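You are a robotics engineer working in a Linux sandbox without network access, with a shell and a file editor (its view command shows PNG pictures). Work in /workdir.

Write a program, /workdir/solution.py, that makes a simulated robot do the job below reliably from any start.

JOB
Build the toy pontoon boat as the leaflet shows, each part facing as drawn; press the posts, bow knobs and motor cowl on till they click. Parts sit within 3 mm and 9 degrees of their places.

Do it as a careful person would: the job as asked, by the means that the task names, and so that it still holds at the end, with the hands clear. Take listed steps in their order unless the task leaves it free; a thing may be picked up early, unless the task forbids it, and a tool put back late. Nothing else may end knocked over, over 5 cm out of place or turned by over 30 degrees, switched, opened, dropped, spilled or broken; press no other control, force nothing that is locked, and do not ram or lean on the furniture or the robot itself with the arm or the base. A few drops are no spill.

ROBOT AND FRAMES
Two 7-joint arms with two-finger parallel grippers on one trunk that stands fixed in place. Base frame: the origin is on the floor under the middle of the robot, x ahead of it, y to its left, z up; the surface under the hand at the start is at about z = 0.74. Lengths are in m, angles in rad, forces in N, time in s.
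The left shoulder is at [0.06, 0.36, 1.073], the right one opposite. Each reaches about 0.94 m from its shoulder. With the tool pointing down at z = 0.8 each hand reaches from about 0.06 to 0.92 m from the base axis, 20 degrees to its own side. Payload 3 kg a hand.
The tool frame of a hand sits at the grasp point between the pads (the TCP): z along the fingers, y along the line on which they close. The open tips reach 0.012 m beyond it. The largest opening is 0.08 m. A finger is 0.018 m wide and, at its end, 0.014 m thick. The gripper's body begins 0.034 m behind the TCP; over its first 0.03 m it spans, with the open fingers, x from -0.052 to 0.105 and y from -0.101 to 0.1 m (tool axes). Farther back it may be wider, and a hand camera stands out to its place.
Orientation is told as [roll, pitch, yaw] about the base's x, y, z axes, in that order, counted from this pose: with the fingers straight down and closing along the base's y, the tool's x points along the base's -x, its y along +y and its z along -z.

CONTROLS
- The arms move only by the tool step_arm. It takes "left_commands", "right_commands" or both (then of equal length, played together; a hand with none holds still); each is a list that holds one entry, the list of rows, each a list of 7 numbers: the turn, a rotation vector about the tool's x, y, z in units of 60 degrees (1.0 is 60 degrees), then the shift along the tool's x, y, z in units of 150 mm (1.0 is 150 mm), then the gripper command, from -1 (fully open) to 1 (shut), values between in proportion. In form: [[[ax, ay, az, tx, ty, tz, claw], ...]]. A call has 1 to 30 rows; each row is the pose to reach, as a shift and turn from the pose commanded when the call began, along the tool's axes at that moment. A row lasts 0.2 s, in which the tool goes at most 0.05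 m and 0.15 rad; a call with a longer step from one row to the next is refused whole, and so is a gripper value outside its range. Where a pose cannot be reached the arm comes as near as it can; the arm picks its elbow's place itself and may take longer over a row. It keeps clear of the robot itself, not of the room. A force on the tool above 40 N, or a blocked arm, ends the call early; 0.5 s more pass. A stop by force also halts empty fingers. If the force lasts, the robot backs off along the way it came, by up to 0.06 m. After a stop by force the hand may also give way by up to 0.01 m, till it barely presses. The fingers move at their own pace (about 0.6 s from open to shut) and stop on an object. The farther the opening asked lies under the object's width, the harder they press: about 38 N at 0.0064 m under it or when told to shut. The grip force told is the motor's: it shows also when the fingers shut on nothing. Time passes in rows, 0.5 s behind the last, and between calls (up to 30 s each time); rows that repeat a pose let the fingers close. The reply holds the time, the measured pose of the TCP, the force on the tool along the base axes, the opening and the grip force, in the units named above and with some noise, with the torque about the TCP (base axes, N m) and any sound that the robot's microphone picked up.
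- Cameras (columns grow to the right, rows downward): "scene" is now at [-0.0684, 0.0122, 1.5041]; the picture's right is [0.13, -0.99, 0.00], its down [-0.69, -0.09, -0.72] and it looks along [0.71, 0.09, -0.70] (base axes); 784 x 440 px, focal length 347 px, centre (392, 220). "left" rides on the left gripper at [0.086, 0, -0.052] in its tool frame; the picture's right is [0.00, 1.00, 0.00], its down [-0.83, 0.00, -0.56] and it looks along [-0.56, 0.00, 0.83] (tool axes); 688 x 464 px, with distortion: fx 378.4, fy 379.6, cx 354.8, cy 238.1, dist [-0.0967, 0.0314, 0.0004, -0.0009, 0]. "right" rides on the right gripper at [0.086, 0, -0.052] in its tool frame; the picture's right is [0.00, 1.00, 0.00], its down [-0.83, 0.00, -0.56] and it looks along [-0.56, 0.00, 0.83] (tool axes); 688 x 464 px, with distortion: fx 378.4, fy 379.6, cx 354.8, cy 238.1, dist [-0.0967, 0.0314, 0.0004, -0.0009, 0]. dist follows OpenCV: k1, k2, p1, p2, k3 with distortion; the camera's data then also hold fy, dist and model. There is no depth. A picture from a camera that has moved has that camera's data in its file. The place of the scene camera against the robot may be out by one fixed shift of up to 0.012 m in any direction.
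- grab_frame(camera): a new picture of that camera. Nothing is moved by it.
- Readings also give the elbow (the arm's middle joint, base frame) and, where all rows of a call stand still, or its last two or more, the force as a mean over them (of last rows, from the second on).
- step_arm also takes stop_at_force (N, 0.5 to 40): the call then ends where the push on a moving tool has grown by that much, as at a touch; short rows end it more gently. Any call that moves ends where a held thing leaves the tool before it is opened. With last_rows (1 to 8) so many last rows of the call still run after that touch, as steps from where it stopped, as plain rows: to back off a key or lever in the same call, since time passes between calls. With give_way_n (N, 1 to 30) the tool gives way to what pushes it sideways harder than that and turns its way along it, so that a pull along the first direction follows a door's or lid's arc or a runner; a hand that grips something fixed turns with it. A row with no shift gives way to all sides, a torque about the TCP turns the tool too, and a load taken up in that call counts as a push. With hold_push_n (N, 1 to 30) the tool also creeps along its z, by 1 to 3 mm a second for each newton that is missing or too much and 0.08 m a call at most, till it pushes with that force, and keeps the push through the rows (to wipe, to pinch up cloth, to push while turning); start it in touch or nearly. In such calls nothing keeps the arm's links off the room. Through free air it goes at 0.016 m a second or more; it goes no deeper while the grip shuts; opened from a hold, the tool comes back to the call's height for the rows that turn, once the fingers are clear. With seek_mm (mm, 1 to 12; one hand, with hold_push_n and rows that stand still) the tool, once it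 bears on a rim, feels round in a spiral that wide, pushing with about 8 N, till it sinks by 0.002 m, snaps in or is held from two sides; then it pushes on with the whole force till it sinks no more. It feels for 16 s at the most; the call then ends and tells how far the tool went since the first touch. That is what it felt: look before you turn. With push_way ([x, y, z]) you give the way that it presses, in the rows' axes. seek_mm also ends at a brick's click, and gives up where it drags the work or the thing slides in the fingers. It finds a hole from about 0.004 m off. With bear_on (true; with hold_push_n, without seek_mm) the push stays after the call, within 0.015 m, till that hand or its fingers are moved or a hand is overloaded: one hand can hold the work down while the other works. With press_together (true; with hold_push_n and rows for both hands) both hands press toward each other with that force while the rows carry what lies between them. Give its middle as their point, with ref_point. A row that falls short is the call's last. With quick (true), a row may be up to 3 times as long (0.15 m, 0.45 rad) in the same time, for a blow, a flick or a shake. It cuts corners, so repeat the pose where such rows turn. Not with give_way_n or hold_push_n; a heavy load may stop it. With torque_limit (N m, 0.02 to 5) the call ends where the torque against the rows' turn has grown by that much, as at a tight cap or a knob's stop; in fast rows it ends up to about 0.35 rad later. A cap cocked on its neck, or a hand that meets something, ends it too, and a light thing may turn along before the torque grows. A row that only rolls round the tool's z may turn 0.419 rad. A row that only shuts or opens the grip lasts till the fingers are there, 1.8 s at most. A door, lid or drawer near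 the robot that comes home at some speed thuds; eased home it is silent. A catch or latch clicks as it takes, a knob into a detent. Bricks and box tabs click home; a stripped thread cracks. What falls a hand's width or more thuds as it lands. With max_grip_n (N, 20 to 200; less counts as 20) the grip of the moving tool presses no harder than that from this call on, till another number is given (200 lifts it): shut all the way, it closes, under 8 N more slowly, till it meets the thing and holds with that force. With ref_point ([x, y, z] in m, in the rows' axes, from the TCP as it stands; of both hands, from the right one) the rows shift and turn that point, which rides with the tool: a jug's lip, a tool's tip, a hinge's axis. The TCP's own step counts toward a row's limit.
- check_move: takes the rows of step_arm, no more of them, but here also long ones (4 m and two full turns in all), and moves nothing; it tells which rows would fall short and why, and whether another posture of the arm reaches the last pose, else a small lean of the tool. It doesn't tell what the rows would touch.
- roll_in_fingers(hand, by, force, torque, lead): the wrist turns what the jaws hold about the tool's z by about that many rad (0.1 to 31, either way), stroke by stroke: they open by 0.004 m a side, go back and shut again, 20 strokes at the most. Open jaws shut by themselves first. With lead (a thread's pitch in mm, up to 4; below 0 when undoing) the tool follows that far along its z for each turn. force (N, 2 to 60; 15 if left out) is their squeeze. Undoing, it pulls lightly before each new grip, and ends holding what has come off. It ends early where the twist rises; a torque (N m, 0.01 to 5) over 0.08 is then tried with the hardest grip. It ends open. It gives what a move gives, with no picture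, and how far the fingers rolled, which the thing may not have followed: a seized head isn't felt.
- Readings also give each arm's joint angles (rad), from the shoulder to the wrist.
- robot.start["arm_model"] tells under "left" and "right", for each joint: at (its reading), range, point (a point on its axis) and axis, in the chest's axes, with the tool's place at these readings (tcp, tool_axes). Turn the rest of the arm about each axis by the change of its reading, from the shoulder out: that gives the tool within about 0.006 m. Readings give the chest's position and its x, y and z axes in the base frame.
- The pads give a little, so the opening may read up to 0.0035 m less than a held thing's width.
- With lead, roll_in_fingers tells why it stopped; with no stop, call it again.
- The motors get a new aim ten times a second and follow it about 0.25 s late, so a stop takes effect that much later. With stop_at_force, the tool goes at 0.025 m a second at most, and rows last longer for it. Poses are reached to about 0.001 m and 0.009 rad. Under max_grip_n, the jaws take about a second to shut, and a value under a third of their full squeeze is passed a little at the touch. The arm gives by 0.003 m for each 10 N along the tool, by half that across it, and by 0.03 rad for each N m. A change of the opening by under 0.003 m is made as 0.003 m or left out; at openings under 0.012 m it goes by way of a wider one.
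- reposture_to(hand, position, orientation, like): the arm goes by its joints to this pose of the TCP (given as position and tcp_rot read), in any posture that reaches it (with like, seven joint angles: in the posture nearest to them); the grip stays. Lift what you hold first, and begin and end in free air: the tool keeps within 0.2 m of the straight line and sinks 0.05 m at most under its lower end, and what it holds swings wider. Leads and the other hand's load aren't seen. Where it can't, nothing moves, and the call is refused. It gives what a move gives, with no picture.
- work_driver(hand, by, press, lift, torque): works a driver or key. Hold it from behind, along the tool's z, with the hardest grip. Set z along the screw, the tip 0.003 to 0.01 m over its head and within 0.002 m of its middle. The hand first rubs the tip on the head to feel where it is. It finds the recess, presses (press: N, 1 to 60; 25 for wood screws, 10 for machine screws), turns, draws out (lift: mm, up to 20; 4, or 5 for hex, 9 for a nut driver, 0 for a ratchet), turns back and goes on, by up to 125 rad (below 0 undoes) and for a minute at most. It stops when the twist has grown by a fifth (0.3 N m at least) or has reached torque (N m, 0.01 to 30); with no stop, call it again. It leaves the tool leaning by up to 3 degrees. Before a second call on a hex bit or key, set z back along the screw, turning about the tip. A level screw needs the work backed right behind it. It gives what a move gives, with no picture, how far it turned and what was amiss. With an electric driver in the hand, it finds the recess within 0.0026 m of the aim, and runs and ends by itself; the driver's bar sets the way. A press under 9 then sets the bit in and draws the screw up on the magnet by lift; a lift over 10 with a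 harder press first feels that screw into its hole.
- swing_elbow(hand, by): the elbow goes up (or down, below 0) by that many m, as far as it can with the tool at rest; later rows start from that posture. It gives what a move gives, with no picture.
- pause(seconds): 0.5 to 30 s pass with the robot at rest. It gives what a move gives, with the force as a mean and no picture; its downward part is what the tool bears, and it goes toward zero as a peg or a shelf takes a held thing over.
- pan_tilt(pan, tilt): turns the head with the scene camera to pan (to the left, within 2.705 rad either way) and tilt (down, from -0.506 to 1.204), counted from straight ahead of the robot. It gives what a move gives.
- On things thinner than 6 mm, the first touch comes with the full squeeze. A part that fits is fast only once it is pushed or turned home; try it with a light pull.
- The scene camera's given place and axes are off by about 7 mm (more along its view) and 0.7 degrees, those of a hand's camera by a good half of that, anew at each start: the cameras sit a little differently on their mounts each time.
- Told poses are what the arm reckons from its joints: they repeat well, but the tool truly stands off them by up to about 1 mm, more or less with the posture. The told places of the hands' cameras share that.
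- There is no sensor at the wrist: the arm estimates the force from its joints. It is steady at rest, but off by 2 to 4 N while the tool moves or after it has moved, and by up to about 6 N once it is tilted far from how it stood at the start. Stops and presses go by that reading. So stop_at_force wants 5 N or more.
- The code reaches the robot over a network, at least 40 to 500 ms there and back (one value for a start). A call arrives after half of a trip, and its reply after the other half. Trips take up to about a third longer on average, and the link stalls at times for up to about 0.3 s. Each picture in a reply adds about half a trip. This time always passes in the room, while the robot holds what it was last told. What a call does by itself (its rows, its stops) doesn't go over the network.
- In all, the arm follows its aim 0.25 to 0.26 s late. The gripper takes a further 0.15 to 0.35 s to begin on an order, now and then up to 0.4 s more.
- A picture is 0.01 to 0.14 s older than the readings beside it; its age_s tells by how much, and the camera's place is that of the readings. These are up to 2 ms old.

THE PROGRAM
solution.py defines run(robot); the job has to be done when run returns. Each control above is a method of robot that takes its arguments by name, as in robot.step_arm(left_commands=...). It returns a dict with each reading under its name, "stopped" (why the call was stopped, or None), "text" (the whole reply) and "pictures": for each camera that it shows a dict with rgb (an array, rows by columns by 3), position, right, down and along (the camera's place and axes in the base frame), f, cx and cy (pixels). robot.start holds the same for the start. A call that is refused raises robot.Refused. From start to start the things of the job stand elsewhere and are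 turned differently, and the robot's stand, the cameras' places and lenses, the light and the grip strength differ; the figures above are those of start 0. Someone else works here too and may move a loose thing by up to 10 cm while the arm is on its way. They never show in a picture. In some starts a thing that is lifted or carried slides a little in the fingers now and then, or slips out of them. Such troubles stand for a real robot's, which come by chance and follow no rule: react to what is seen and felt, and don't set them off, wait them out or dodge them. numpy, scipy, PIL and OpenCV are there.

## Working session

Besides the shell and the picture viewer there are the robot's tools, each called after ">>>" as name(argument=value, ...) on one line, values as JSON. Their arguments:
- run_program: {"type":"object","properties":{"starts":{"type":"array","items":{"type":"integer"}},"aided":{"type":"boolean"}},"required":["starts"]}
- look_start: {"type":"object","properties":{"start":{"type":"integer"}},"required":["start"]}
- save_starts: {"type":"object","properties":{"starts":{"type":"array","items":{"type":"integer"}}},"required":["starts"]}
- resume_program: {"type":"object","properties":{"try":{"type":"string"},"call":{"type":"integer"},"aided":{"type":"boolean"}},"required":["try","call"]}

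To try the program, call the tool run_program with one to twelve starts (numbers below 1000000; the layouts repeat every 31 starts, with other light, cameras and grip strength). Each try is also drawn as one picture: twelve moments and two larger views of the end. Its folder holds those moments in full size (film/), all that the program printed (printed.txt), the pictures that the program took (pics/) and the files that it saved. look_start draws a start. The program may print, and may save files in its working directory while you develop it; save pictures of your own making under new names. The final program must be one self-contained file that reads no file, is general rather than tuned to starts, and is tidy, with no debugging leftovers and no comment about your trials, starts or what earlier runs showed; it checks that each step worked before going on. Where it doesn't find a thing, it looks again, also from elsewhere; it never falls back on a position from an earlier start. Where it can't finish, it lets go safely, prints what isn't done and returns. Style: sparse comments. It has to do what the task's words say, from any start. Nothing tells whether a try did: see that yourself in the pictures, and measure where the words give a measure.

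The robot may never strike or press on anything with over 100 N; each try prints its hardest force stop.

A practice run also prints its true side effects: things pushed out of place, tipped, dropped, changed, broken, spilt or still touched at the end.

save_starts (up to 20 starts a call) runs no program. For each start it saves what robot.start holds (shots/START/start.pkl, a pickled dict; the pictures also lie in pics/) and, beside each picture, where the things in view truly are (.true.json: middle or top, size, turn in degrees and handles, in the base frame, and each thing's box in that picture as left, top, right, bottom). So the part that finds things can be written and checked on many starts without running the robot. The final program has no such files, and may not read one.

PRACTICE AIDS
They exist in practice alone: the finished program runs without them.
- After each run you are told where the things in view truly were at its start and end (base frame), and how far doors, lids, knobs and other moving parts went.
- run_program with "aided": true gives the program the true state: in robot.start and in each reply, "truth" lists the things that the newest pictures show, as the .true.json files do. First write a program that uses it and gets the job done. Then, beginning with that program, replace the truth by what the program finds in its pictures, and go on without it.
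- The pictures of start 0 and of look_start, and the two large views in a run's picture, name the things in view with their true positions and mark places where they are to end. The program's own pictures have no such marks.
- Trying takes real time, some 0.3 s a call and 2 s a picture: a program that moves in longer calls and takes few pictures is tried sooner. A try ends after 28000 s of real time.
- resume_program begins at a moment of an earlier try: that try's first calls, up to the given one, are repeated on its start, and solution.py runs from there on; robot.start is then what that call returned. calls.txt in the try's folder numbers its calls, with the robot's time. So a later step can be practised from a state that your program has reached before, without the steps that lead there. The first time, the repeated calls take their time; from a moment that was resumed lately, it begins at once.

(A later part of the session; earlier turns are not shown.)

```bash
cd /workdir && cat src/40_arm.py src/50_world.py
```

```text
# ---------------------------------------------------------------- the arms

DOWN = np.diag([-1.0, 1.0, -1.0, 1.0])
WIDE = 0.08


class Trouble(Exception):
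    """A step didn't work."""


def tool_pose(place, yaw=0, lean=(0, 0, 0)):
    return turned(pose(place, yaw * Z) @ DOWN, lean)


def lean_of(T, upright=-Z):
    """The turn that takes `upright` to the z axis of T."""
    return unit(np.cross(upright, T[:3, 2])) * np.arccos(np.clip(upright @ T[:3, 2], -1, 1))


def backed(tool, by):
    return tool @ pose(-by * Z)


@cache
def hand_boxes(opening):
    """Boxes (low and high corner, in the tool's frame) around the fingers and around the rest of the hand."""
    half = 500 * opening
    finger = np.array([[(-9, half, -9), (9, half + 15, 12)], [(-11, half, -17), (11, half + 21, -9)],
                       [(-11, half + 6, -34), (11, half + 28, -17)]])
    body = [[(-32, -102, -108), (32, 102, -34)], [(-52, -20, -80), (-28, 20, -40)], [(28, -25, -90), (112, 25, -47)],
            [(-50, -50, -160), (50, 50, -108)], [(-145, -145, -270), (145, 145, -150)]]
    return np.sort(np.vstack([finger, finger * (1, -1, 1)]), axis=1) / 1000, np.array(body) / 1000


class Arm:
    def __init__(self, robot, side):
        self.robot, self.side, self.camera = robot, side, Camera()
        model = robot.start["arm_model"][side]
        self.shoulder = np.add(robot.start["chest position"], model["point"][1])
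        self.wrist_range = np.sort(-np.sign(np.dot(model["axis"][6], model["tool_axes"][2])) * np.array(model["range"][6]))
        self.reply, self.offset = robot.start, np.zeros(3)
        self.pose, self.opening = self.measured(), WIDE
        self.held = self.grip = None
        self.clicked = False

    def take(self, thing, grip):
        """Shuts the fingers; True if the thing is between them."""
        self.set_opening(0)
        width, off = float(self.read("width")), apply(inverse(thing.pose @ grip.pose), self.measured()[:3, 3])
        if -grip.play < width - grip.width < 0.002:
            self.held, self.grip = thing, grip._replace(pose=grip.pose @ pose(off * (1, 0, 1)), width=width)
        return bool(self.held)

    def follow(self):
        """Moves the held thing along with the hand, as long as the fingers feel it."""
        thing = self.held
        if thing:
            thing.pose = self.pose @ inverse(self.grip.pose)
            if "left the tool" in (self.reply["stopped"] or "") or self.read("width") < min(0.003, self.grip.width / 2):
                self.held, thing.lost = None, True
                raise Trouble(f"the {thing.kind.name} has slipped out")

    def read(self, name):
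        return np.array(self.reply[f"{self.side}_{name}"])

    def measured(self):
        turn = Rotation.from_euler("xyz", self.read("tcp_rot")).as_rotvec()
        return pose(self.read("position") + self.offset, turn) @ DOWN

    def posture(self, tool):
        """The tool's yaw as the wrist can take it, its lean, and what is left of the wrist's range."""
        lean, (low, high) = lean_of(tool), self.wrist_range
        out = backed(tool, 0.207)[:3, 3] - self.shoulder
        middle = np.arctan2(out[1], out[0]) + (low + high) / 2
        twist = wrap(yaw_of(turned(tool, -lean) @ DOWN) - middle)
        return middle + twist, lean, (high - low) / 2 - abs(twist)

    def spare(self, tool):
        """How much farther than this pose the arm could stretch."""
        out = backed(tool, 0.207)[:3, 3] - self.shoulder
        along = out @ tool[:3, 2]
        return 0.719 - np.hypot(along, np.linalg.norm(out - along * tool[:3, 2]) - 0.088)

    def strain(self, tool):
        """0 where the arm takes this pose at ease, infinite where it can't."""
        _, lean, twist = self.posture(tool)
        spare, twist = self.spare(tool), twist - 0.3 * np.linalg.norm(lean)
        outward = tool[:2, 2] @ unit((tool[:3, 3] - self.shoulder)[:2])
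        if spare < 0.005 or twist < 0.15 or tool[2, 2] > -0.5 and outward < 0.8:
            return np.inf
        return max(0, 1 - spare / 0.03) + 0.5 * max(0, 1 - twist / 0.6)

    def way(self, *stops, step=0.04):
        """Poses one row apart, through the stops."""
        poses = []
        for start, goal in zip(stops, stops[1:]):
            (yaw0, lean0, _), (yaw1, lean1, _) = self.posture(start), self.posture(goal)
            turn = abs(yaw1 - yaw0) + np.linalg.norm(lean1 - lean0)
            count = int(np.ceil(max(np.linalg.norm(goal[:3, 3] - start[:3, 3]) / step, turn / 0.13) - 1e-6))
            poses += [tool_pose(start[:3, 3] * (1 - t) + goal[:3, 3] * t, yaw0 * (1 - t) + yaw1 * t,
                                lean0 * (1 - t) + lean1 * t) for t in np.arange(1, count + 1) / max(count, 1)]
        return poses

    def play(self, poses, **options):
        """Moves through the poses; False if it was stopped."""
        for first in range(0, len(poses), 23):
            batch = poses[first:first + 23]
            steps = [inverse(self.pose) @ goal for goal in batch]
            rows = [[*(turn_of(step) / (60 * DEG)).tolist(), *(step[:3, 3] / 0.15).tolist(),
                     float(1 - 2 * self.opening / WIDE)] for step in steps]
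            self.reply = self.robot.step_arm(**{f"{self.side}_commands": [rows]}, **options)
            self.clicked |= bool(re.search("heard:.*(snap|click)", self.reply["text"]))
            halted = self.reply["stopped"] or "commanded pose is now" in self.reply["text"]
            self.pose = self.measured() if halted else batch[-1]
            self.follow()
            if halted:
                return False
        return True

    def glide(self, *goals, step=0.03, **options):
        return self.play(self.way(self.pose, *goals, step=step) or [self.pose], **options)

    def settle(self, goal):
        """Goes to a pose near by in free air, and makes up for what the arm stays off it."""
        for _ in range(3):
            self.glide(goal)
            miss = (self.measured() - goal)[:3, 3]
            self.pose = shifted(goal, miss)
            if np.linalg.norm(miss[:2]) < 0.0003:
                break

    def push_down(self, by, force, step):
        """Goes down till it meets this force, then eases off; gives the height at which it has come to rest."""
        self.glide(shifted(self.pose, -by * Z), step=step, stop_at_force=force)
        rest = self.measured()[2, 3]
        if rest > self.pose[2, 3] + 0.001:
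            self.glide(shifted(self.pose, (rest - self.pose[2, 3]) * Z))
        return rest

    def straighten(self):
        """Takes the same pose anew if the elbow has wandered round."""
        if abs(self.read("joint angles")[2]) > 0.6:
            with contextlib.suppress(self.robot.Refused):
                self.reply = self.robot.reposture_to(
                    hand=self.side, position=self.read("position").tolist(), orientation=self.read("tcp_rot").tolist(),
                    like=self.robot.start[f"{self.side}_joint angles"])
                self.pose = self.measured()

    def set_opening(self, opening):
        self.opening = min(opening, WIDE)
        self.play([self.pose])

    def view(self):
        picture = self.robot.grab_frame(camera=self.side)["pictures"][self.side]
        view = View(picture, self.camera, float(self.read("width")))
        self.pose, self.offset = view.tool, view.tool[:3, 3] - self.read("position")
        self.follow()
        return view


# ---------------------------------------------------------------- what stands where

CELL = 0.005
CELLS = np.stack(np.meshgrid(np.arange(0.4, 1.15, CELL), np.arange(-0.65, 1.0, CELL), LEVEL, indexing="ij"), -1)[:, :, 0]


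def gap(boxes, frame, points, most=0.02):
    """The least distance from the points to boxes that ride on `frame`, up to `most`."""
    points = apply(inverse(frame), points)
    points = points[((points > boxes.min((0, 1)) - most) & (points < boxes.max((0, 1)) + most)).all(1)]
    for low, high in boxes:
        near = points[(points[:, 2] > low[2] - most) & (points[:, 2] < high[2] + most)]
        if len(near):
            most = min(most, np.sqrt((np.maximum(np.maximum(low - near, near - high), 0) ** 2).sum(1).min()))
    return most


def height(boxes, frame):
    """How far boxes that ride on `frame` are above the table."""
    return frame[2, 3] + (boxes * frame[2, :3]).min(1).sum(1).min() - LEVEL


def cloud(things, near=None):
    points = np.vstack([np.zeros((0, 3))] + [
        apply(thing.pose, np.vstack([thing.kind.skin[0], thing.kind.corners[::2]])) for thing in things])
    return points if near is None else points[np.linalg.norm(points[:, :2] - near[:2], axis=1) < 0.25]


class World:
    def __init__(self):
        self.leaflet = Thing(LEAFLET)
        self.boat = Stack("hull", [(HULL, np.eye(4))])
        self.rack = Stack("post rack", [(RACK, np.eye(4))] + [(POST, seat) for seat in RACK_SEATS], None, np.pi)
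        self.things = [self.leaflet, self.boat, self.rack] + [Thing(kind) for kind in (
            CANOPY, RED_PLANK, GREEN_PLANK, MIDDLE_PLANK, BENCH, BENCH, BENCH, TABLE, CHAIR, COOLER, CONSOLE,
            OUTBOARD, COWL, RED_KNOB, GREEN_KNOB)]
        self.bare = np.zeros(CELLS.shape[:2], bool)

    def known(self, *but):
        return [thing for thing in self.things if thing.pose is not None and thing not in but]

    def pieces(self, *but):
        """The known things, with the stacks taken apart."""
        return [piece for thing in self.known(*but) for piece in (thing.members() if isinstance(thing, Stack) else [thing])]

    def single_out(self, piece):
        """Treats a piece of a stack as a thing of its own from now on."""
        if piece not in self.things:
            stack, seat = piece.stand
            stack.arrange([other for other in stack.pieces if other[1] is not seat])
            self.things.append(piece)
        return piece

    def confirm(self, view, thing):
        """Refines a thing's pose, if the view shows it about where it was."""
        scene, before = self.known(thing), thing.pose
        fit([view], thing, scene, view.camera.freedom)
        verdict = Verdict(view, thing, scene)
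        if not verdict.good:
            thing.pose = before
        return verdict.good

    def seek(self, view, thing, within=None, shown=0.5, edges=0, toppled=False):
        """Searches a view for a thing, around where it was or all over. `shown` and `edges` are the least asked."""
        scene, (near, within) = self.known(thing), (thing.middle, within) if within else ((0.78, 0.15), 0.7)
        maps, rests = view.unexplained(scene), [rest for rest, _ in thing.kind.rests] if toppled else [np.eye(4)]
        places = [place for rest in rests for place in guesses(view, maps, thing.kind, shifted(rest, LEVEL * Z), near, within)]
        if not places:
            return False
        best = best_of([view], thing.kind, places, scene)
        verdict = Verdict(view, best, scene)
        found = verdict.sure and verdict.shown > shown and verdict.edges > edges
        if found:
            thing.pose, thing.stand, thing.lost = best.pose, None, False
        return found

    def rummage(self, views, thing):
        """Searches close views from several sides for a thing that may lie anyhow, also on the boat."""
        scene, others = self.known(thing), self.known(thing, self.boat)
        maps = [view.surprises(others, self.boat) if self.boat in scene else view.unexplained(others) for view in views]
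        places = free_guesses(views, maps, thing, 0.16)
        places += [place for view, layers in zip(views, maps)
                   for place in guesses(view, layers, thing.kind, pose(LEVEL * Z), thing.middle, 0.16)[:2]]
        best = best_of(views, thing.kind, places, scene, FREELY)
        best.pose, resting = thing.kind.unspun(best.pose), thing.kind.resting(best.pose)
        if close(best.pose @ pose(thing.kind.middle), resting @ pose(thing.kind.middle), 0.0025, 0.17):
            best.pose = resting
            fit(views, best, scene)
        verdicts = [verdict for verdict in (Verdict(view, best, scene) for view in views) if verdict.enough]
        twins = [other for other in self.pieces(thing)
                 if other.kind is thing.kind and np.linalg.norm(other.middle - best.middle) < 0.008]
        found = not twins and sum(verdict.fits for verdict in verdicts) >= max(2, len(verdicts) - 1)
        if found:
            thing.pose, thing.stand, thing.lost = best.pose, None, False
        return found

    def sight(self, view, thing):
        """Locates a thing closely, and brings its neighbours up to date."""
        self.update(view, thing)
        if thing.stand:
            stack, seat = thing.stand
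            thing.pose = stack.pose @ seat
        best = best_of([view], thing.kind, [thing.pose], self.known(thing), margin=7)
        verdict = Verdict(view, best, self.known(thing))
        thing.lost = not verdict.fits
        if verdict.fits:
            thing.pose = best.pose
        if thing.lost or verdict.edges < 0.85:
            self.seek(view, thing, 0.13, edges=verdict.fits * verdict.edges + 0.08)

    def take_in(self, view):
        """Finds what a survey view shows, and learns the camera's mount from it."""
        if self.leaflet.pose is None:
            self.leaflet.pose = search_leaflet(view)
        seen = []
        for thing in self.things[1:]:
            shown = 0 if thing.pose is None else Verdict(view, thing, self.known(thing)).shown
            found = shown > 0.3 and (self.confirm(view, thing) or self.seek(view, thing, 0.02))
            thing.lost = not found and (thing.lost or shown > 0.7)
            if thing.pose is None or thing.lost:
                found = self.seek(view, thing, shown=0.7)
            if found:
                seen.append(thing)
        traces = [Trace(view, thing, self.known(thing), 0.001) for thing in seen]
        for trace in traces:
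            trace.weight = trace.trust(1)
        view.camera.calibrate(traces)
        self.bare |= view.read(view.unexplained([]), 0, CELLS) > 0.7

    def update(self, view, *but):
        """Follows the things around the hand that have been moved."""
        for thing in self.known(self.leaflet, *but):
            if np.linalg.norm((thing.middle - view.tool[:3, 3])[:2]) < 0.16 + thing.kind.radius:
                verdict = Verdict(view, thing, self.known(thing))
                if not (verdict.good or verdict.enough and self.confirm(view, thing) or self.seek(view, thing, 0.12)):
                    thing.lost |= verdict.enough and verdict.colour < 0.4 and not verdict.fits

    def spots(self, kind, yaws, others):
        """Places (x, y, yaw) on the table for a thing of this kind, and the room that is left around it there."""
        count, labels, stats, _ = cv2.connectedComponentsWithStats(
            cv2.morphologyEx(self.bare.astype(np.uint8), cv2.MORPH_OPEN, np.ones((3, 3))))
        top = np.argwhere(labels == 1 + stats[1:, cv2.CC_STAT_AREA].argmax())
        table = cv2.fillConvexPoly(np.zeros(self.bare.shape, np.uint8), cv2.convexHull(top[:, ::-1].astype(np.int32)), 1)
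        free = np.ones_like(table)
        points = cloud(others)
        cells = np.clip(((points[points[:, 2] < LEVEL + 0.15] - CELLS[0, 0]) / CELL).round().astype(int)[:, :2],
                        0, np.array(free.shape) - 1)
        free[tuple(cells.T)] = 0
        room = np.minimum(cv2.distanceTransform(cv2.erode(free, np.ones((2, 2))), cv2.DIST_L2, 5),
                          cv2.distanceTransform(table, cv2.DIST_L2, 5) * (1 if kind.radius < 0.05 else 2)) * CELL
        found = []
        for yaw in yaws:
            outline = (apply(pose(turn=yaw * Z), kind.corners)[:, 1::-1] / CELL).round().astype(np.int32)
            half = np.abs(outline).max()
            foot = cv2.fillConvexPoly(np.zeros((2 * half + 1,) * 2, np.uint8), cv2.convexHull(outline + half), 1)
            left = cv2.erode(room, foot, borderValue=0)
            found.append(np.column_stack([CELLS[left > 0][:, :2], np.full((left > 0).sum(), yaw), left[left > 0]]))
        return np.vstack(found)
```

```bash
cd /workdir && cat src/30_vision.py
```

```text
# ---------------------------------------------------------------- seeing

MOUNT = np.array([[0, -0.827, -0.5622, 0.086], [1, 0, 0, 0], [0, -0.5622, 0.827, -0.052], [0, 0, 0, 1]])
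MOUNT[:3, :3] = Rotation.from_matrix(MOUNT[:3, :3]).as_matrix()
TO_TONES = np.array([[1 / 3, 1, 0], [1 / 3, -1, -1], [1 / 3, 0, 1]], np.float32)
TONES = np.array(list(PAINTS.values()), np.float32)
COLOURS = np.exp(TONES @ np.linalg.inv(TO_TONES))
UNKNOWN = 0.4
ON_TABLE = (0.02, 0.02, 0, 0, 0, 0.3)
CLOSELY = (0.02, 0.02, 0.001, 0, 0, 0.3)
FREELY = (0.01, 0.01, 0.01, 0.3, 0.3, 0.3)


def fingers(opening, margin):
    """The outline of the two fingers, as they hide things from the hand's camera."""
    inner = 500 * opening

    def piece(side, *levels):
        return Solid([(x, side * (inner + y), z) for z, half, near, far in levels
                      for x in both(half + margin) for y in (near - margin, far + margin)], "black")
    pad, knee, root = (-9, 9, 0, 16), (-25, 11, 12, 28), (-45, 12, 12, 40)
    return Kind("fingers", [piece(side, *levels) for side in both(1)
                            for levels in (((12 + margin, 9, 0, 14), pad), (pad, knee), (knee, root))])


def likeness(tones):
    """How well each colour agrees with each paint, from 0 to 1; the paints go along the first axis."""
    light, red, blue = np.moveaxis(tones, -1, 0)
    misfits = []
    for top, a, b in TONES.tolist():
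        depth = (a * a + b * b) ** 0.5
        u, v = (a / depth, b / depth) if depth else (1.0, 0.0)
        along, across = 0.035 + 0.2 * depth, 0.035 + 0.07 * depth
        glare = np.maximum(np.maximum(light - top - 0.15, top - 0.8 - light), 0) / 0.15
        misfits.append(glare ** 2 + ((red * u + blue * v - depth) / along) ** 2 + ((red * v - blue * u) / across) ** 2)
    misfits = np.array(misfits)
    likes = np.exp((np.minimum(misfits.min(0), 9) - misfits) / 4)
    likes[list(PAINTS).index("hole")] = np.clip(-0.5 - 4 * light, 0, 1)
    return likes


class Camera:
    """What is learnt about a hand's camera: how it sits off its told place."""

    def __init__(self):
        self.error, self.calibrated, self.traces = np.eye(4), False, []

    @property
    def freedom(self):
        return ON_TABLE if self.calibrated else (0.02, 0.02, 0.005, 0.01, 0.01, 0.3)

    def calibrate(self, traces):
        """Fits the mount's error and the things' places to these traces and to the earlier ones that still hold."""
        traces = self.traces = traces + [trace for trace in self.traces if len(trace.weight) and
                                         np.median(np.abs(trace.misses())) < 20]
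        things = list(dict.fromkeys(trace.thing for trace in traces))
        for thing in things:
            thing.pose = pose((*thing.pose[:2, 3], LEVEL), yaw_of(thing.pose) * Z)
        spread = np.array([0.005] * 3 + [0.01] * 3 + [0.02, 0.02, 0.3] * len(things))
        moved = np.zeros(len(spread))
        for scale in (30, 15, 8, 4, 2, 1, 0.6, 0.6):
            normal, right = np.eye(len(spread)), moved.copy()
            for trace in traces:
                slopes, first = np.zeros((len(trace.weight), len(spread))), 6 + 3 * things.index(trace.thing)
                slopes[:, :6] = -trace.slopes(trace.view.pose)
                slopes[:, first:first + 3] = trace.slopes(pose(trace.thing.pose[:3, 3]))[:, [0, 1, 5]]
                weighted = (slopes * spread).T * trace.trust(scale)
                normal += weighted @ (slopes * spread)
                right += weighted @ trace.misses()
            step = -np.linalg.solve(normal, right)
            moved += step
            step *= spread
            self.error = self.error @ pose(step[:3], step[3:6])
            for thing, (x, y, yaw) in zip(things, step[6:].reshape(-1, 3)):
                thing.pose = turned(shifted(thing.pose, (x, y, 0)), yaw * Z)


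class View:
    """An undistorted picture, with its colours taken against the table's."""

    def __init__(self, picture, camera, opening):
        self.camera = camera
        self.focal = np.array([picture["f"], picture.get("fy", picture["f"])])
        self.centre = np.array([picture["cx"], picture["cy"]])
        self.size = np.array(picture["rgb"].shape[1::-1])
        self.told = pose(picture["position"])
        self.told[:3, :3] = Rotation.from_matrix(np.transpose([picture[k] for k in ("right", "down", "along")])).as_matrix()
        self.tool = self.told @ inverse(MOUNT)
        self.hand = Thing(fingers(opening, 1 if camera.calibrated else 7), self.tool)
        lens = np.vstack([np.column_stack([np.diag(self.focal), self.centre]), Z])
        maps = cv2.initUndistortRectifyMap(lens, np.array(picture.get("dist", [0.0] * 5)), None, lens,
                                           tuple(self.size.tolist()), cv2.CV_32FC1)
        rgb = cv2.remap(picture["rgb"].astype(np.float32), *maps, cv2.INTER_CUBIC, borderMode=cv2.BORDER_REPLICATE)
        rgb = np.maximum(rgb, 0) + 12
        logs = np.log(cv2.blur(rgb, (4, 4))[::4, ::4]).reshape(-1, 3)
        hues = (logs @ TO_TONES)[:, 1:]
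        table = np.array([-0.15, -0.15])
        for spread in (0.13, 0.06, 0.04):
            alike = np.linalg.norm(hues - table, axis=1)
            alike = alike <= max(spread, np.percentile(alike, 2))
            table = np.median(hues[alike], 0)
        self.rgb = rgb / np.exp(np.median(logs[alike], 0))
        self.tones = np.log(cv2.GaussianBlur(self.rgb, (0, 0), 0.7)) @ TO_TONES

    @property
    def pose(self):
        return self.told @ self.camera.error

    @cached_property
    def paint_maps(self):
        return np.array([cv2.GaussianBlur(layer, (0, 0), 1.2) for layer in likeness(self.tones)])

    def project(self, points):
        seen = apply(inverse(self.pose), points)
        return seen[..., :2] / np.maximum(seen[..., 2:], 0.005) * self.focal + self.centre

    def inside(self, pixels, border=4):
        return ((pixels > border) & (pixels < self.size - 1 - border)).all(-1)

    def render(self, scene, pixels):
        """Per pixel: depth, index of the thing (-1 for the table), paint, and how far its face looks up."""
        rays = np.column_stack([(pixels - self.centre) / self.focal, np.ones(len(pixels))])
        depth, up = np.full(len(rays), np.inf), np.ones(len(rays))
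        owner, paint = np.full(len(rays), -1), np.zeros(len(rays), int)
        for index, thing in enumerate(scene):
            local = inverse(thing.pose) @ self.pose
            ways = rays @ local[:3, :3].T
            aside = np.linalg.norm(np.cross(unit(ways), thing.kind.middle - local[:3, 3]), axis=1)
            near = np.flatnonzero(aside < thing.kind.radius)
            if len(near):
                reach, which, normal = cast(thing.kind.solids, local[:3, 3], ways[near])
                first = reach < depth[near]
                hit = near[first]
                depth[hit], owner[hit], paint[hit] = reach[first], index, thing.kind.paints[which[first]]
                up[hit] = normal[first] @ thing.pose[2, :3]
        return depth, owner, paint, up

    def compare(self, scene, pixels):
        """Per pixel: index of the thing, its paint, and how well the picture agrees with that."""
        _, owner, paint, _ = self.render(scene, pixels)
        columns, rows = pixels.round().astype(int).T
        return owner, paint, likeness(self.tones[rows, columns])[paint, np.arange(len(paint))]

    def unexplained(self, things):
        """The paint maps, made non-committal at the border and where these things or the hand are."""
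        mask = np.zeros(self.size[::-1], np.uint8)
        for thing in [self.hand, *things]:
            for solid in thing.kind.solids:
                corners = apply(thing.pose, solid.corners)
                if apply(inverse(self.pose), corners)[:, 2].max() > 0.005:
                    cv2.fillConvexPoly(mask, cv2.convexHull(self.project(corners).round().astype(np.int32)), 1)
        mask[[0, -1]] = mask[:, [0, -1]] = 1
        return np.where(cv2.dilate(mask, np.ones((5, 5))), np.float32(UNKNOWN), self.paint_maps)

    def surprises(self, things, ground):
        """Like `unexplained`, but what doesn't look like the thing `ground` counts also in front of it."""
        pixels = np.stack(np.meshgrid(*(np.arange(1, size, 3) for size in self.size)), -1)
        owner, _, agreement = self.compare([ground], pixels.reshape(-1, 2))
        usual = np.float32(agreement * (owner == 0)).reshape(pixels.shape[:2])
        usual = cv2.resize(cv2.dilate(usual, np.ones((3, 3))), tuple(self.size.tolist()))
        return UNKNOWN * usual + (1 - usual) * self.unexplained(things)

    def read(self, maps, paints, points):
        columns, rows = np.moveaxis(np.clip(self.project(points) + 0.5, 0, self.size - 1).astype(int), -1, 0)
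        return maps[paints, rows, columns]


class Trace:
    """Points on a thing's visible edges, paired with the edges that a view shows within `reach` of them."""

    def __init__(self, view, thing, scene, reach):
        self.view, self.thing = view, thing
        kind, eye = thing.kind, apply(inverse(thing.pose), view.pose[:3, 3])
        front = kind.edge_planes @ np.append(eye, 1) > 0
        up = kind.edge_planes[..., :3] @ thing.pose[2, :3]
        ends = kind.edge_ends[(front[:, 0] != front[:, 1]) | (front[:, 0] & (np.ptp(up, axis=1) > 0.8))]
        runs, sight = ends[:, 1] - ends[:, 0], ends.mean(1) - eye
        lengths = np.linalg.norm(np.cross(runs, sight), axis=1) / (sight ** 2).sum(1) * view.focal[0]
        total = np.cumsum(lengths)
        at = np.arange(0, total[-1], 2)
        edge = np.searchsorted(total, at, "right")
        points = ends[edge, 1] - runs[edge] * ((total[edge] - at) / lengths[edge])[:, None]
        pixels = view.project(apply(thing.pose, points))
        chosen = np.flatnonzero(view.inside(pixels, 6))
        chosen = chosen[::len(chosen) // 1500 + 1]
        points, pixels = points[chosen], pixels[chosen]
        along = unit(view.project(apply(thing.pose, points + 1e-4 * unit(runs[edge[chosen]]))) - pixels)
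        across = along[:, ::-1] * (1, -1)

        probes = np.vstack([pixels, pixels + 1.5 * across, pixels - 1.5 * across])
        depth, owner, paint, up = (a.reshape(3, -1) for a in view.render([view.hand, thing, *scene], probes))
        colours = COLOURS[paint]
        distinct = np.linalg.norm(colours[1] - colours[2], axis=1)
        distance = apply(inverse(view.pose) @ thing.pose, points)[:, 2]
        shown = (depth[0] > distance - 0.0004) & (owner != 0).all(0) & (distinct + 0.3 * abs(up[1] - up[2]) > 0.15)
        self.points, self.across, self.seen = points[shown], across[shown], pixels[shown]
        self.weight, self.plain, self.reach = np.zeros(shown.sum()), np.clip(distinct[shown] / 0.5, 0.3, 1), 2
        if shown.any():
            self.reach = max(2, round(reach * view.focal[0] / np.median(distance[shown])))
            self.match(along[shown], colours[1, shown], colours[2, shown])

    def match(self, along, ahead, behind):
        """Looks across each edge for the change between two colours, either of which may lie in shade."""
        offsets = np.arange(-self.reach - 1.5, self.reach + 1.6, 0.5)
        line = self.seen[:, None] + offsets[:, None] * self.across[:, None]
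        profile = sum(cv2.remap(self.view.rgb, (line + k * along[:, None]).astype(np.float32), None,
                                cv2.INTER_LINEAR, borderMode=cv2.BORDER_REPLICATE) for k in (-0.7, 0, 0.7)) / 3
        contrasts = unit(np.array([ahead - 0.75 * behind, 0.75 * ahead - behind]))
        rise, offsets = np.einsum("nsc,knc->kns", profile[:, 4:] - profile[:, :-4], contrasts).max(0), offsets[3:-3]
        before, here, after = rise[:, :-2], rise[:, 1:-1], rise[:, 2:]
        merit = np.where((here >= before) & (here > after), here * np.exp(-0.5 * (offsets / self.reach) ** 2), 0)
        best = np.arange(len(merit)), merit.argmax(1)
        nudge = 0.25 * (before - after)[best] / np.minimum((before - 2 * here + after)[best], -1e-6)
        self.seen = self.seen + (offsets[best[1]] + np.clip(nudge, -0.5, 0.5))[:, None] * self.across
        least = np.maximum(0.04, 0.07 * np.linalg.norm(ahead - behind, axis=1))
        self.weight = np.where(merit[best] > least, np.minimum(merit[best] / 0.22, self.plain ** 0.5) ** 2, 0)

    def pixels(self):
        return self.view.project(apply(self.thing.pose, self.points))

    def misses(self):
        return ((self.pixels() - self.seen) * self.across).sum(1)

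    def hits(self):
        return (self.weight > 0) / (1 + (self.misses() / (0.6 * self.reach)) ** 4)

    def slopes(self, frame):
        """How the misses change as the thing shifts and turns along the axes of `frame`."""
        seen = apply(inverse(self.view.pose) @ self.thing.pose, self.points)
        pull = self.across * self.view.focal / seen[:, 2:]
        pull = np.column_stack([pull, -(pull * seen[:, :2]).sum(1) / seen[:, 2]])
        to_frame = inverse(frame) @ self.view.pose
        pull = pull @ to_frame[:3, :3].T
        return np.hstack([pull, np.cross(apply(to_frame, seen), pull)])

    def trust(self, scale):
        return self.weight / (1 + (self.misses() / scale) ** 2)


def fit(views, thing, scene, freedom=ON_TABLE, reaches=(0.004, 0.002, 0.001), frame=None):
    """Moves a thing till its edges lie on those in the views.

    `freedom` tells how far it may be expected to shift and turn along the axes of `frame`.
    """
    frame = pose(thing.middle) if frame is None else frame
    freedom, moved, start = np.array(freedom), np.zeros(6), thing.pose
    if not thing.kind.period and abs(start[:3, 2] @ frame[:3, 2]) > 0.7:
        freedom[5] = 0
    for reach in reaches:
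        traces = [Trace(view, thing, scene, reach) for view in views]
        slopes = np.vstack([trace.slopes(frame) for trace in traces]) * freedom
        for _ in range(4):
            trust = np.concatenate([trace.trust(trace.reach / 4) for trace in traces])
            weighted = slopes.T * trust / max(1, trust.sum() / 60)
            misses = np.concatenate([trace.misses() for trace in traces])
            moved -= np.linalg.solve(weighted @ slopes + np.eye(6), weighted @ misses + moved)
            thing.pose = frame @ pose(*np.split(moved * freedom, 2)) @ inverse(frame) @ start


class Verdict:
    """How much of a thing a view should show, and how well its colours, edges and surroundings agree."""

    def __init__(self, view, thing, scene):
        points, normals, _ = (a[:1500] for a in thing.kind.skin)
        points = apply(thing.pose, points)
        facing = (unit(view.pose[:3, 3] - points) * (normals @ thing.pose[:3, :3].T)).sum(1)
        pixels, facing = view.project(points[facing > 0]), facing[facing > 0]
        inside = view.inside(pixels)
        owner, paint, agreement = view.compare([thing, view.hand, *scene], pixels[inside])
        area = facing[inside] * (owner == 0)
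        self.shown = area.sum() / facing.sum()
        self.enough = self.shown > min(0.4, 0.015 / thing.kind.radius)
        self.colour = self.worst_paint = self.edges = self.fringe = 0
        if self.shown > 0.03:
            self.colour = agreement @ area / area.sum()
            self.worst_paint = ((np.bincount(paint, agreement * area) + 2) / (np.bincount(paint, area) + 2)).min()
            trace = Trace(view, thing, scene, 0.001)
            self.edges = trace.hits() @ trace.plain / (trace.plain.sum() + 3)
            beside = np.vstack([trace.seen + side * trace.across for side in both(3.5)])[::3]
            owner, _, agreement = view.compare([thing, view.hand, *scene], beside[view.inside(beside)])
            outside = (owner < 0) | (owner > 1)
            self.fringe = (agreement[outside].sum() + 1) / (outside.sum() + 1)
        self.score = self.colour + self.edges + self.fringe / 2
        self.matches = self.edges > 0.55 and self.colour + 2 * self.edges > 1.85
        self.fits = self.enough and self.matches
        self.good = self.enough and self.edges > 0.5 and self.fringe > 0.4 and self.score > 1.75
        self.sure = self.good and self.worst_paint > 0.35


def evidence(view, thing, rival, scene):
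    """How much better a view agrees with a thing than with its rival, in the edges and colours where they differ."""
    traces, total = [Trace(view, each, scene, 0.0007) for each in (thing, rival)], 0
    for sign, (own, other) in ((1, traces), (-1, traces[::-1])):
        alone = KDTree(other.pixels()).query(own.pixels())[0] > 3
        total += sign * (2 * own.hits() * np.sqrt(own.weight * own.plain) - own.plain)[alone].sum()
    corners = np.clip(view.project(apply(thing.pose, thing.kind.corners)), 5, view.size - 6)
    step = max(2, np.ptp(corners, axis=0).max() / 100)
    pixels = np.stack(np.meshgrid(*map(np.arange, corners.min(0), corners.max(0) + 1, (step, step))), -1).reshape(-1, 2)
    own, other = (view.compare([each, view.hand, *scene], pixels)[2] for each in (thing, rival))
    return total + (own - other).sum() * step / 8


def sketch(kind, rest):
    """Sample points of a kind at rest, with a fringe of bare table around its foot."""
    points, normals, paints = kind.skin
    points, normals = apply(rest, points), normals @ rest[:3, :3].T
    visible = np.flatnonzero(normals[:, 2] > -0.5)[:200]
    foot = points[points[:, 2] < points[:, 2].min() + 0.015, :2]
    ring = foot[ConvexHull(foot).vertices]
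    runs = np.roll(ring, -1, 0) - ring
    total = np.cumsum(np.linalg.norm(runs, axis=1))
    at = (np.arange(60) * 0.618 % 1) * total[-1]
    side = np.searchsorted(total, at)
    outward = unit(runs[side, ::-1] * (1, -1))
    fringe = ring[side] + runs[side] - unit(runs[side]) * (total[side] - at)[:, None] + 0.005 * outward
    order = np.argsort(np.concatenate([np.linspace(0, 1, len(visible)), np.linspace(0, 1, 60)]))
    return (np.vstack([points[visible], np.column_stack([fringe, np.full(60, points[:, 2].min())])])[order],
            np.vstack([normals[visible], np.column_stack([outward, np.full(60, 0.3)])])[order],
            np.concatenate([paints[visible], np.zeros(60, int)])[order])


def grid(near, within, step):
    span = np.arange(-within, within + step / 2, step)
    return np.array(np.meshgrid(span + near[0], span + near[1], 0)).reshape(3, -1).T


def rank(view, maps, samples, places, yaws):
    """The places and yaws at which sample points agree best with the paint maps, with their scores."""
    points, normals, paints = samples
    turns = Rotation.from_rotvec(yaws[:, None] * Z).as_matrix().transpose(0, 2, 1)
    sights = unit(view.pose[:3, 3] - places - points.mean(0) * Z)
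    place, yaw = (a.ravel() for a in np.indices((len(places), len(yaws))))
    for count, keep in ((16, 20000), (60, 1500), (len(points), 400)):
        spots, faces, scores = points[:count] @ turns, normals[:count] @ turns, np.zeros(len(place))
        for part in np.array_split(np.arange(len(place)), len(place) * count // 500000 + 1):
            facing = np.maximum((faces[yaw[part]] * sights[place[part], None]).sum(2), 0)
            agreement = view.read(maps, paints[:count], places[place[part], None] + spots[yaw[part]])
            scores[part] = (agreement * facing).sum(1) / (facing.sum(1) + 0.02 * count)
        best = np.argsort(-scores)[:keep]
        place, yaw, scores = place[best], yaw[best], scores[best]
    return list(zip(places[place], yaws[yaw], scores))


def guesses(view, maps, kind, rest, near, within):
    """A few poses, turned about z and shifted from `rest`, that agree with the paint maps."""
    rest = shifted(rest, -apply(rest, kind.middle) * (1, 1, 0))
    points, normals, paints = samples = sketch(kind, rest)
    step = np.clip(kind.radius / 8, 0.002, 0.005)
    places = grid(near, within, step)
    crown = Z * points[np.argmin(np.linalg.norm(points[:, :2], axis=1) + (normals[:, 2] < 0.3) + (paints == 0)), 2]
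    places = places[view.read(maps, np.unique(kind.paints)[:, None], places + crown).max(0) > 0.6]
    period = kind.period if rest[2, 2] > 0.99 else 2 * np.pi
    yaws = np.linspace(0, period, max(1, int(period * kind.radius / step / 1.5)), endpoint=False)
    found, ranked = [], rank(view, maps, samples, places, yaws)
    for at, yaw, score in ranked:
        if score > max(0.5, 0.85 * ranked[0][2]) and len(found) < 4 and all(
                np.linalg.norm(at - other) > kind.radius / 3 or abs(wrap(yaw - turn, period or 1)) > 0.5
                for other, turn in found):
            found.append((at, yaw))
    return [pose(at, yaw * Z) @ rest for at, yaw in found]


def free_guesses(views, maps, thing, within):
    """A few poses in any attitude, around the thing's last one, that agree with the paint maps of all views."""
    kind, random = thing.kind, np.random.default_rng(0)
    points, normals, paints = (a[:160] for a in kind.skin)
    points = points - kind.middle

    def scores(places, turns, count):
        spots, faces = (a[:count] @ turns.as_matrix().transpose(0, 2, 1) for a in (points, normals))
        places[:, 2] = np.maximum(places[:, 2], LEVEL - spots[..., 2].min(1))
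        return sum((np.maximum((faces * unit(view.pose[:3, 3] - places)[:, None]).sum(2), 0) *
                    (view.read(layers, paints[:count], spots + places[:, None]) - 0.5)).sum(1)
                   for view, layers in zip(views, maps))
    places = np.vstack([grid(thing.middle, within, 0.005) + (LEVEL + z) * Z for z in np.arange(0.005, 0.14, 0.005)])
    odds = np.exp(5 * sum(view.read(layers, np.unique(paints[:40])[:, None], places).max(0)
                          for view, layers in zip(views, maps)))
    places = places[random.choice(len(places), 20000, p=odds / odds.sum())]
    turns = Rotation.from_rotvec(random.normal(size=places.shape) * random.choice((0.15, 0.5, 3, 3), (len(places), 1)))
    turns = turns * Rotation.from_matrix(thing.pose[:3, :3])
    best = np.argsort(-scores(places, turns, 50))[:120]
    for stride in np.geomspace(kind.radius / 4, 0.001, 12):
        steps = random.normal(size=(2, len(best), 20, 3)) * stride * np.linspace(0, 1, 20)[:, None]
        parents = np.repeat(best, 20)
        places = places[parents] + steps[0].reshape(-1, 3)
        turns = Rotation.from_rotvec(steps[1].reshape(-1, 3) * 2 / kind.radius) * turns[parents]
        merits = scores(places, turns, len(points))
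        best = merits.reshape(-1, 20).argmax(1) + 20 * np.arange(len(best))
    found = []
    for index in best[np.argsort(-merits[best])]:
        place = pose(places[index], turns[index].as_rotvec()) @ pose(-kind.middle)
        if len(found) < 10 and not any(close(place, other, kind.radius / 3, 0.5) for other in found):
            found.append(place)
    return found


def best_of(views, kind, places, scene, freedom=None, margin=0):
    """Fits a kind from each of the places, and turned round from the best, which only a clear margin beats."""
    def fitted(place):
        thing = Thing(kind, place)
        fit(views, thing, scene, freedom or views[0].camera.freedom, (0.005, 0.003, 0.001))
        return thing

    def merit(thing):
        return sum(verdict.score + verdict.sure for verdict in (Verdict(view, thing, scene) for view in views))
    best, *rivals = sorted(map(fitted, places), key=merit, reverse=True)
    angles = (np.pi, np.pi / 2, -np.pi / 2)[:1 if kind.radius > 0.035 else 3]
    turns = [angle * Z for angle in angles if abs(angle) < kind.period and (best.upright or freedom)]
    turns += [angle * axis for angle in angles for axis in (X, Y) if freedom]
    rivals = rivals[:4] + [fitted(best.pose @ pose(kind.middle, turn) @ pose(-kind.middle)) for turn in turns]
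    for rival in rivals:
        if np.linalg.norm(rival.middle - best.middle) < kind.radius and \
                sum(evidence(view, best, rival, scene) for view in views) < -margin:
            best = rival
    return best


def search_leaflet(view):
    """The leaflet's pose, told by its lower part and the bare table before and beside it, or None."""
    count = np.arange(240)
    up, across, role = 0.08 * (count * 0.618 % 1) ** 2 + 0.004, 0.41 * (count * 0.755 % 1 - 0.5), count % 4
    points = np.column_stack([0.364 * up, np.where(role == 1, 0.221 * np.sign(across), across), LEVEL + up])
    points[role == 3] = points[role == 3] * Y + (-0.008, 0, LEVEL)
    samples = points, np.tile((-0.8, 0, 0.6), (240, 1)), np.where(role % 2, 0, LEAFLET.paints[0])
    places = grid((0.95, 0.05), 0.36, 0.008)
    at, yaw, score = rank(view, view.unexplained([]), samples, places, np.arange(-40, 41, 2) * DEG)[0]
    return pose(at + LEVEL * Z, yaw * Z) if score > 0.75 else None
```

```bash
cd /workdir && cat dev/t_right.py dev/edit.py dev/resume.sh dev/hooks.py build.sh; cat dev/lib.py | head -70
```

```text
# can every rest of every kind be righted on an open spot?
exec(open('/workdir/dev/lib.py').read())
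job,arm,v=load('019_start11',120); w=job.world; w.things=[w.leaflet,w.boat,w.rack]
for k in [globals()[n] for n in sys.argv[1:]] or (COOLER,TABLE,BENCH,CHAIR,CONSOLE,OUTBOARD,COWL,RED_KNOB,POST):
    for rest,tip in k.rests:
        if rest[2,2]>.99: continue
        out=[]
        for yaw in (0.3,):
            t=Thing(k,pose((.66,-.12,LEVEL),yaw*Z)@rest); oth=w.known(); t0=time.time()
            plan=min([NO_PLAN]+[plan_move(ways,t,job.open_spots(t,a,rising),oth) for a in job.arms if (ways:=ways_to_take([a],t,t.pose,oth,holds=any_holds))],key=lambda p:p.cost)
            out.append('NONE(%d) %.0fs'%(len(righting_grips(t)),time.time()-t0) if plan is NO_PLAN else '%s%s w%.0f lean %.0f->%.0f up %s z%.0f %.0fs'%(plan.arm.side[0],'R'*int(plan.grip.play>.005),plan.grip.width*1e3,np.linalg.norm(lean_of(t.pose@plan.grip.pose))/DEG,np.linalg.norm(lean_of(plan.goal@plan.grip.pose))/DEG,plan.goal[2,:3].round(2),1e3*(apply(plan.goal,k.corners)[:,2].min()-LEVEL),time.time()-t0))
        print(k.name,rest[2,:3].round(2),round(tip/DEG),out,flush=True)
def sub(path, *pairs):
    path='/workdir/'+path; s=open(path).read()
    for a,b in pairs:
        assert a in s, (path,a)
        s=s.replace(a,b)
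    open(path,'w').write(s)
def between(path,a,b,new):
    path='/workdir/'+path; s=open(path).read(); i=s.index(a); k=s.index(b,i) if b else len(s)
    open(path,'w').write(s[:i]+new+s[k:])
#!/bin/bash
# resume.sh RUN FILE(sNN|vNNN) [steps]: builds solution.py that goes on from that saved state; prints the call number
cd /workdir
python3 - "$@" <<'PY'
import sys,pickle
run,f=sys.argv[1:3]; n=int(sys.argv[3]) if len(sys.argv)>3 else 99
d=pickle.load(open(f'runs/{run}/{f}.pkl','rb')); st=d.get('state',d); s=int(run.split('start')[1])
open('tmp/resume.py','w').write(f'''

_first = pickle.load(open('/workdir/shots/0/start.pkl', 'rb'))
_init = Arm.__init__
def _init2(arm, robot, side):
    robot.start = {{**{{k: v for k, v in _first.items() if k != 'pictures'}}, **robot.start}}; now = robot.start[side + '_joint angles']
    _init(arm, robot, side); robot.start = {{**robot.start, side + '_joint angles': _first[side + '_joint angles']}}
Arm.__init__ = _init2
def _build(job):
    d = pickle.load(open('/workdir/runs/{run}/{f}.pkl', 'rb')); _restore(job, d.get('state', d))
    for _ in range({n}):
        if job.todo: job.insist(job.mount, job.todo[0])
Job.build = _build
''')
print('call',st['call'])
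PY
./build.sh dev/hooks.py tmp/resume.py


# ---- dev hooks
import pickle, time as _time, traceback
np.set_printoptions(precision=2, suppress=True, linewidth=200)
_n, _calls, _log = [0], [0], open('log.txt', 'w')
def log(*a):
    print('[%d]' % _calls[0], *a, file=_log, flush=True)
def _vs(v): return 'sh%.2f c%.2f p%.2f e%.2f f%.2f' % (v.shown, v.colour, v.worst_paint, v.edges, v.fringe) + ('' if v.fits else ' BAD')
class _Robot:
    def __init__(s, r): s.r, s.start, s.Refused = r, r.start, r.Refused
    def __getattr__(s, name):
        def call(**kw):
            _calls[0] += 1
            out = getattr(s.r, name)(**kw); s.last = out
            extra = [l for l in out['text'].split('\n') if (':' not in l[:24] or 'sound' in l or 'heard' in l) and 'joints allow' not in l and not l.startswith('stopped')]
            if name != 'grab_frame' and (extra or out['stopped']): log('   ', name, (out['stopped'] or '')[:70], extra)
            return out
        return call
def _state(job):
    w = job.world
    return dict(things=[(t.base.name, t.pose, [(k.name, s) for k, s in t.pieces] if isinstance(t, Stack) else None, t.stand and (t.stand[0] is w.rack, t.stand[1]), t.lost) for t in w.things], bare=np.packbits(w.bare),
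                arms=[(a.camera.error, a.camera.calibrated, a.pose, a.opening, a.offset, a.grip and tuple(a.grip), w.things.index(a.held) if a.held else None) for a in job.arms], active=job.active and job.active.side, call=_calls[0])
def _restore(job, st):
    w = job.world; kinds = {k.name: k for k in globals().values() if isinstance(k, Kind)}; w.things = []
    for name, p, pieces, stand, *flags in st['things']:
        t = {'leaflet': w.leaflet, 'hull': w.boat, 'post rack': w.rack}.get(name) or Thing(kinds[name])
        t.pose = p; w.things.append(t)
        if pieces: t.arrange([(kinds[k], next((x.seat for x in STEPS if np.allclose(x.seat, s)), s)) for k, s in pieces], t.kind.period if len(pieces) == len(t.pieces) else 2 * np.pi)
        t.stand = None if stand is None else (w.rack if stand[0] else w.boat, stand[1]) if isinstance(stand, tuple) else (w.rack, stand); t.lost = bool(flags and flags[0])
    w.bare = np.unpackbits(st['bare'])[:w.bare.size].reshape(w.bare.shape) > 0
    for a, (e, c, p, o, off, g, h) in zip(job.arms, st['arms']):
        a.camera.error, a.camera.calibrated, a.pose, a.opening, a.offset, a.grip, a.held = e, c, p, o, off, g if not isinstance(g, tuple) else Grip(*g), None if h is None else w.things[h]
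        if a.side == st['active']: job.active = a
    _calls[0] = st['call']
_job = [None]
def _wrap(cls, name, before=None, after=None):
    orig = getattr(cls, name)
    def f(self, *a, **k):
        if before: before(self, *a, **k)
        out = orig(self, *a, **k)
        if after: after(out, self, *a, **k)
        return out
    setattr(cls, name, f)
def _after_view(v, arm):
    _n[0] += 1; pic = dict(arm.robot.last['pictures'][arm.side]); pic['rgb'] = cv2.imencode('.png', pic['rgb'])[1]
    pickle.dump(dict(pic=pic, side=arm.side, width=float(arm.read('width')), state=_state(_job[0])), open('v%03d.pkl' % _n[0], 'wb'))
    log('view', _n[0], arm.side, (v.tool[:3, 3] * 1e3).round(1), 'q', arm.read('joint angles'), 'w %.1f' % (1e3 * arm.read('width')), 'cpu %.0f' % _time.process_time())
_wrap(Arm, 'view', after=_after_view)
_wrap(World, 'take_in', after=lambda o, w, v: log('   known', len(w.known()), 'traces', len(v.camera.traces), v.camera.error[:3, 3] * 1e3, turn_of(v.camera.error) / DEG))
def _pl(job, thing, plan):
    lean = np.linalg.norm(lean_of(thing.pose @ plan.grip.pose)) / DEG
    log('pick', thing.kind.name, plan.arm.side, 'at', (thing.pose[:3, 3] * 1e3).round(), 'yaw %.0f' % (yaw_of(thing.pose) / DEG), 'cost %.2f lean %.0f open %.0f' % (plan.cost, lean, plan.opening * 1e3), 'grip', plan.grip.pose[:3, 3] * 1e3, *(('ROUGH',) if plan.goal is None else ('to', (plan.goal[:3, 3] * 1e3).round(), '%.0f' % (yaw_of(plan.goal) / DEG), plan.goal[2, :3] if plan.goal[2, 2] < .999 else '', 'rough' if plan.grip.play > .005 else '')))
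_wrap(Job, 'pick', _pl, lambda o, job, thing, plan: log('   picked', o, 'w %.1f' % (1e3 * plan.arm.read('width')), plan.arm.read('ft_force')))
_g, _s, _z = [None], [None, None], [0]
def _bh(job, arm): _g[0] = arm.grip.pose
def _ah(v, job, arm):
    h, v.hand = v.hand, Thing(v.hand.pieces[0][0], v.tool)
    d = inverse(arm.grip.pose) @ _g[0]; vd = Verdict(v, arm.held, job.world.known(arm.held)); v.hand = h
    log('   in hand moved', d[:3, 3] * 1e3, turn_of(d) / DEG, _vs(vd))
_wrap(Job, 'look_held', _bh, _ah)
def _at(seat, job, views, step):
    view = views[-1]; _s[0] = seat; _s[1] = view
    held = next((a.held for a in job.arms if a.held), None); vd = Verdict(view, job.world.boat, job.world.known(job.world.boat))
    log('   seat', seat[:3, 3] * 1e3, '%.2f' % (yaw_of(seat) / DEG), 'local', (seat - job.world.boat.pose @ step.seat)[:2, 3] * 1e3, _vs(vd))
_wrap(Job, 'seat_in', after=_at)
_wrap(Job, 'hunt', lambda job, t: log('HUNT', t.kind.name))
_wrap(World, 'rummage', after=lambda o, w, views, t: log('   rummaged', _n[0], w.things.index(t), t.kind.name, o, (t.middle * 1e3).round(), t.pose[2, :3], ' '.join('%.2f/%.2f' % (v.colour, v.edges) for v in (Verdict(view, t, w.known(t)) for view in views))))
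def _bm(job, step):
    i = next(i for i, s in enumerate(STEPS) if s is step); log('STEP', i, step.kind.name)
    pickle.dump(_state(job), open('s%02d.pkl' % i, 'wb'))
_wrap(Job, 'mount', _bm)
_wrap(Job, 'line_up', after=lambda o, *a: _z.__setitem__(0, o[2, 3]))
_wrap(Arm, 'push_down', after=lambda o, arm, by, force, step: log('   push %d N to %.1f' % (force, 1e3 * (o - _z[0])), arm.clicked))
_wrap(Arm, 'take', after=lambda o, arm, t, g: o and log('   took off by', (inverse(g.pose) @ arm.grip.pose)[:3, 3] * 1e3, 'z %.1f' % (t.pose[2, 3] * 1e3)))
_wrap(Arm, 'straighten', lambda arm: log('   park', arm.side, arm.read('joint angles')), lambda o, arm: log('   parked', arm.read('joint angles'), arm.read('position')))
def _ac(o, job, step, t, *a):
    off = inverse(_s[0]) @ t.pose; log('   check', o, off[:3, 3] * 1e3, turn_of(off) / DEG, _vs(Verdict(_s[1], t, job.world.known(t))))
_wrap(Job, 'seated', after=_ac)
_wrap(Trouble, '__init__', lambda t, *a: log('TROUBLE', *a))
_wrap(Job, 'obstacle', after=lambda o, job, t, f: log('   obstacle', o.kind.name, (o.middle * 1e3).round()))
_wrap(Job, '__init__', after=lambda o, job, r: _job.__setitem__(0, job))
_run = run
def run(robot):
    try: _run(_Robot(robot))
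    except Exception: log(traceback.format_exc()); print(traceback.format_exc()[-900:])
#!/bin/bash
# build.sh [extra files]  -> solution.py
cd /workdir; cat src/*.py "$@" > solution.py; python3 -m py_compile solution.py
import pickle,glob,json,time,sys
for _f in sorted(glob.glob('/workdir/src/*.py')): exec(compile(open(_f).read(),_f,'exec'))
np.set_printoptions(precision=3,suppress=True,linewidth=200)
KN={'boat hull':HULL,'middle plank':MIDDLE_PLANK,'red edged plank':RED_PLANK,'green edged plank':GREEN_PLANK,'toy bench':BENCH,'helm console':CONSOLE,'helm chair':CHAIR,'toy table':TABLE,'toy cooler':COOLER,'toy outboard':OUTBOARD,'boat canopy':CANOPY,'motor cowl':COWL,'red bow knob':RED_KNOB,'green bow knob':GREEN_KNOB}
def overlay(view,scene,sc=2,fing=True):
    im=cv2.resize(np.clip(view.rgb*[112,135,112]-12,0,255).astype(np.uint8),None,fx=sc,fy=sc,interpolation=cv2.INTER_CUBIC)[:,:,::-1].copy()
    for t in scene:
        tr=Trace(view,t,[o for o in scene if o is not t],0.001)
        for u,w in zip(view.project(apply(t.pose,tr.points)),tr.weight): cv2.circle(im,tuple(int(a) for a in np.round((u+.5)*sc-.5)),1,(255,0,255) if w else (0,0,0),-1)
    if fing:
        for s in view.hand.kind.solids: cv2.polylines(im,[cv2.convexHull(((view.project(apply(view.tool,s.corners))+.5)*sc).astype(np.int32))],True,(0,255,255),1)
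    return im[::-1,::-1].copy()
def truth(s): return json.load(open(f'/workdir/shots/{s%31}/pics/000_scene.true.json'))['things']
def loadview(f,cams):
    d=pickle.load(open(f,'rb')); return View(d['pic'],cams[d['side']],d['width']),d
def errs(w,s):
    out=[]
    for t in w.known():
        k=HULL if t is w.boat else t.kind; c=[a for a in truth(s) if KN[a['name']] is k]
        if c:
            a=min(c,key=lambda a:np.linalg.norm(t.pose[:2,3]-a['centre'][:2])); e=(t.pose[:2,3]-a['centre'][:2])*1e3; dy=wrap(yaw_of(t.pose)-a['yaw']*DEG,k.period)/DEG if k.period else 0
            out.append(f'{k.name[:9]} {e[0]:.1f},{e[1]:.1f},{dy:.0f}')
        else: out.append(f'{t.kind.name} {t.pose[:2,3]} {yaw_of(t.pose)/DEG:.0f}')
    return ' | '.join(out)
class FakeRobot:
    def __init__(s,n=0): s.start=pickle.load(open(f'/workdir/shots/{n}/start.pkl','rb'))
def loadworld(s):
    d=pickle.load(open(f'/workdir/tmp/world{s}.pkl','rb')); w=World(); w.bare=d['bare']
    for t,p in zip(w.things,d['poses']): t.pose=pose((*p[:2,3],LEVEL),yaw_of(p)*Z)
    return w
def topview(w,extra=(),sc=600):
    im=np.full((int(.75*sc),int(1.65*sc),3),40,np.uint8); px=lambda P:np.column_stack([(1.0-P[:,1])*sc,(1.15-P[:,0])*sc]).astype(np.int32)
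    im[cv2.resize(w.bare.astype(np.uint8)[::-1,::-1],im.shape[1::-1],interpolation=cv2.INTER_NEAREST)>0]=(70,90,70)
    for t in w.known():
        for s_,p in zip(t.kind.solids,t.kind.paints): cv2.fillConvexPoly(im,cv2.convexHull(px(apply(t.pose,s_.corners))),np.clip(COLOURS[p]*[112,135,112],0,255)[::-1].tolist())
    for k,T in extra: cv2.polylines(im,[cv2.convexHull(px(apply(T,k.corners)))],True,(255,0,255),1)
    for y in(.36,-.36): cv2.circle(im,tuple(px(np.array([[.06,y,0]]))[0].tolist()),int(.8*sc),(0,255,255),1)
    return im
_h=open('/workdir/dev/hooks.py').read(); _calls=[0]; exec(_h[_h.index('def _restore'):_h.index('_job = [None]')])
def load(run,n):
    d=pickle.load(open(glob.glob(f'/workdir/runs/{run:03d}_*/v{n:03d}.pkl')[0] if isinstance(run,int) else f'/workdir/runs/{run}/v{n:03d}.pkl','rb'))
    job=Job(FakeRobot(0)); _restore(job,d['state']); arm=job.left if d['side']=='left' else job.right
    pic=dict(d['pic']); pic['rgb']=cv2.imdecode(pic['rgb'],1); return job,arm,View(pic,arm.camera,d['width'])
def vs(v): return 'sh%.2f c%.2f p%.2f e%.2f f%.2f s%.2f %s'%(v.shown,v.colour,v.worst_paint,v.edges,v.fringe,v.score,v.good)
def sheet(ims,cols=2):
    while len(ims)%cols: ims.append(np.zeros_like(ims[0]))
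    cv2.imwrite('/workdir/tmp/m.png',np.vstack([np.hstack(ims[i:i+cols]) for i in range(0,len(ims),cols)]))
```

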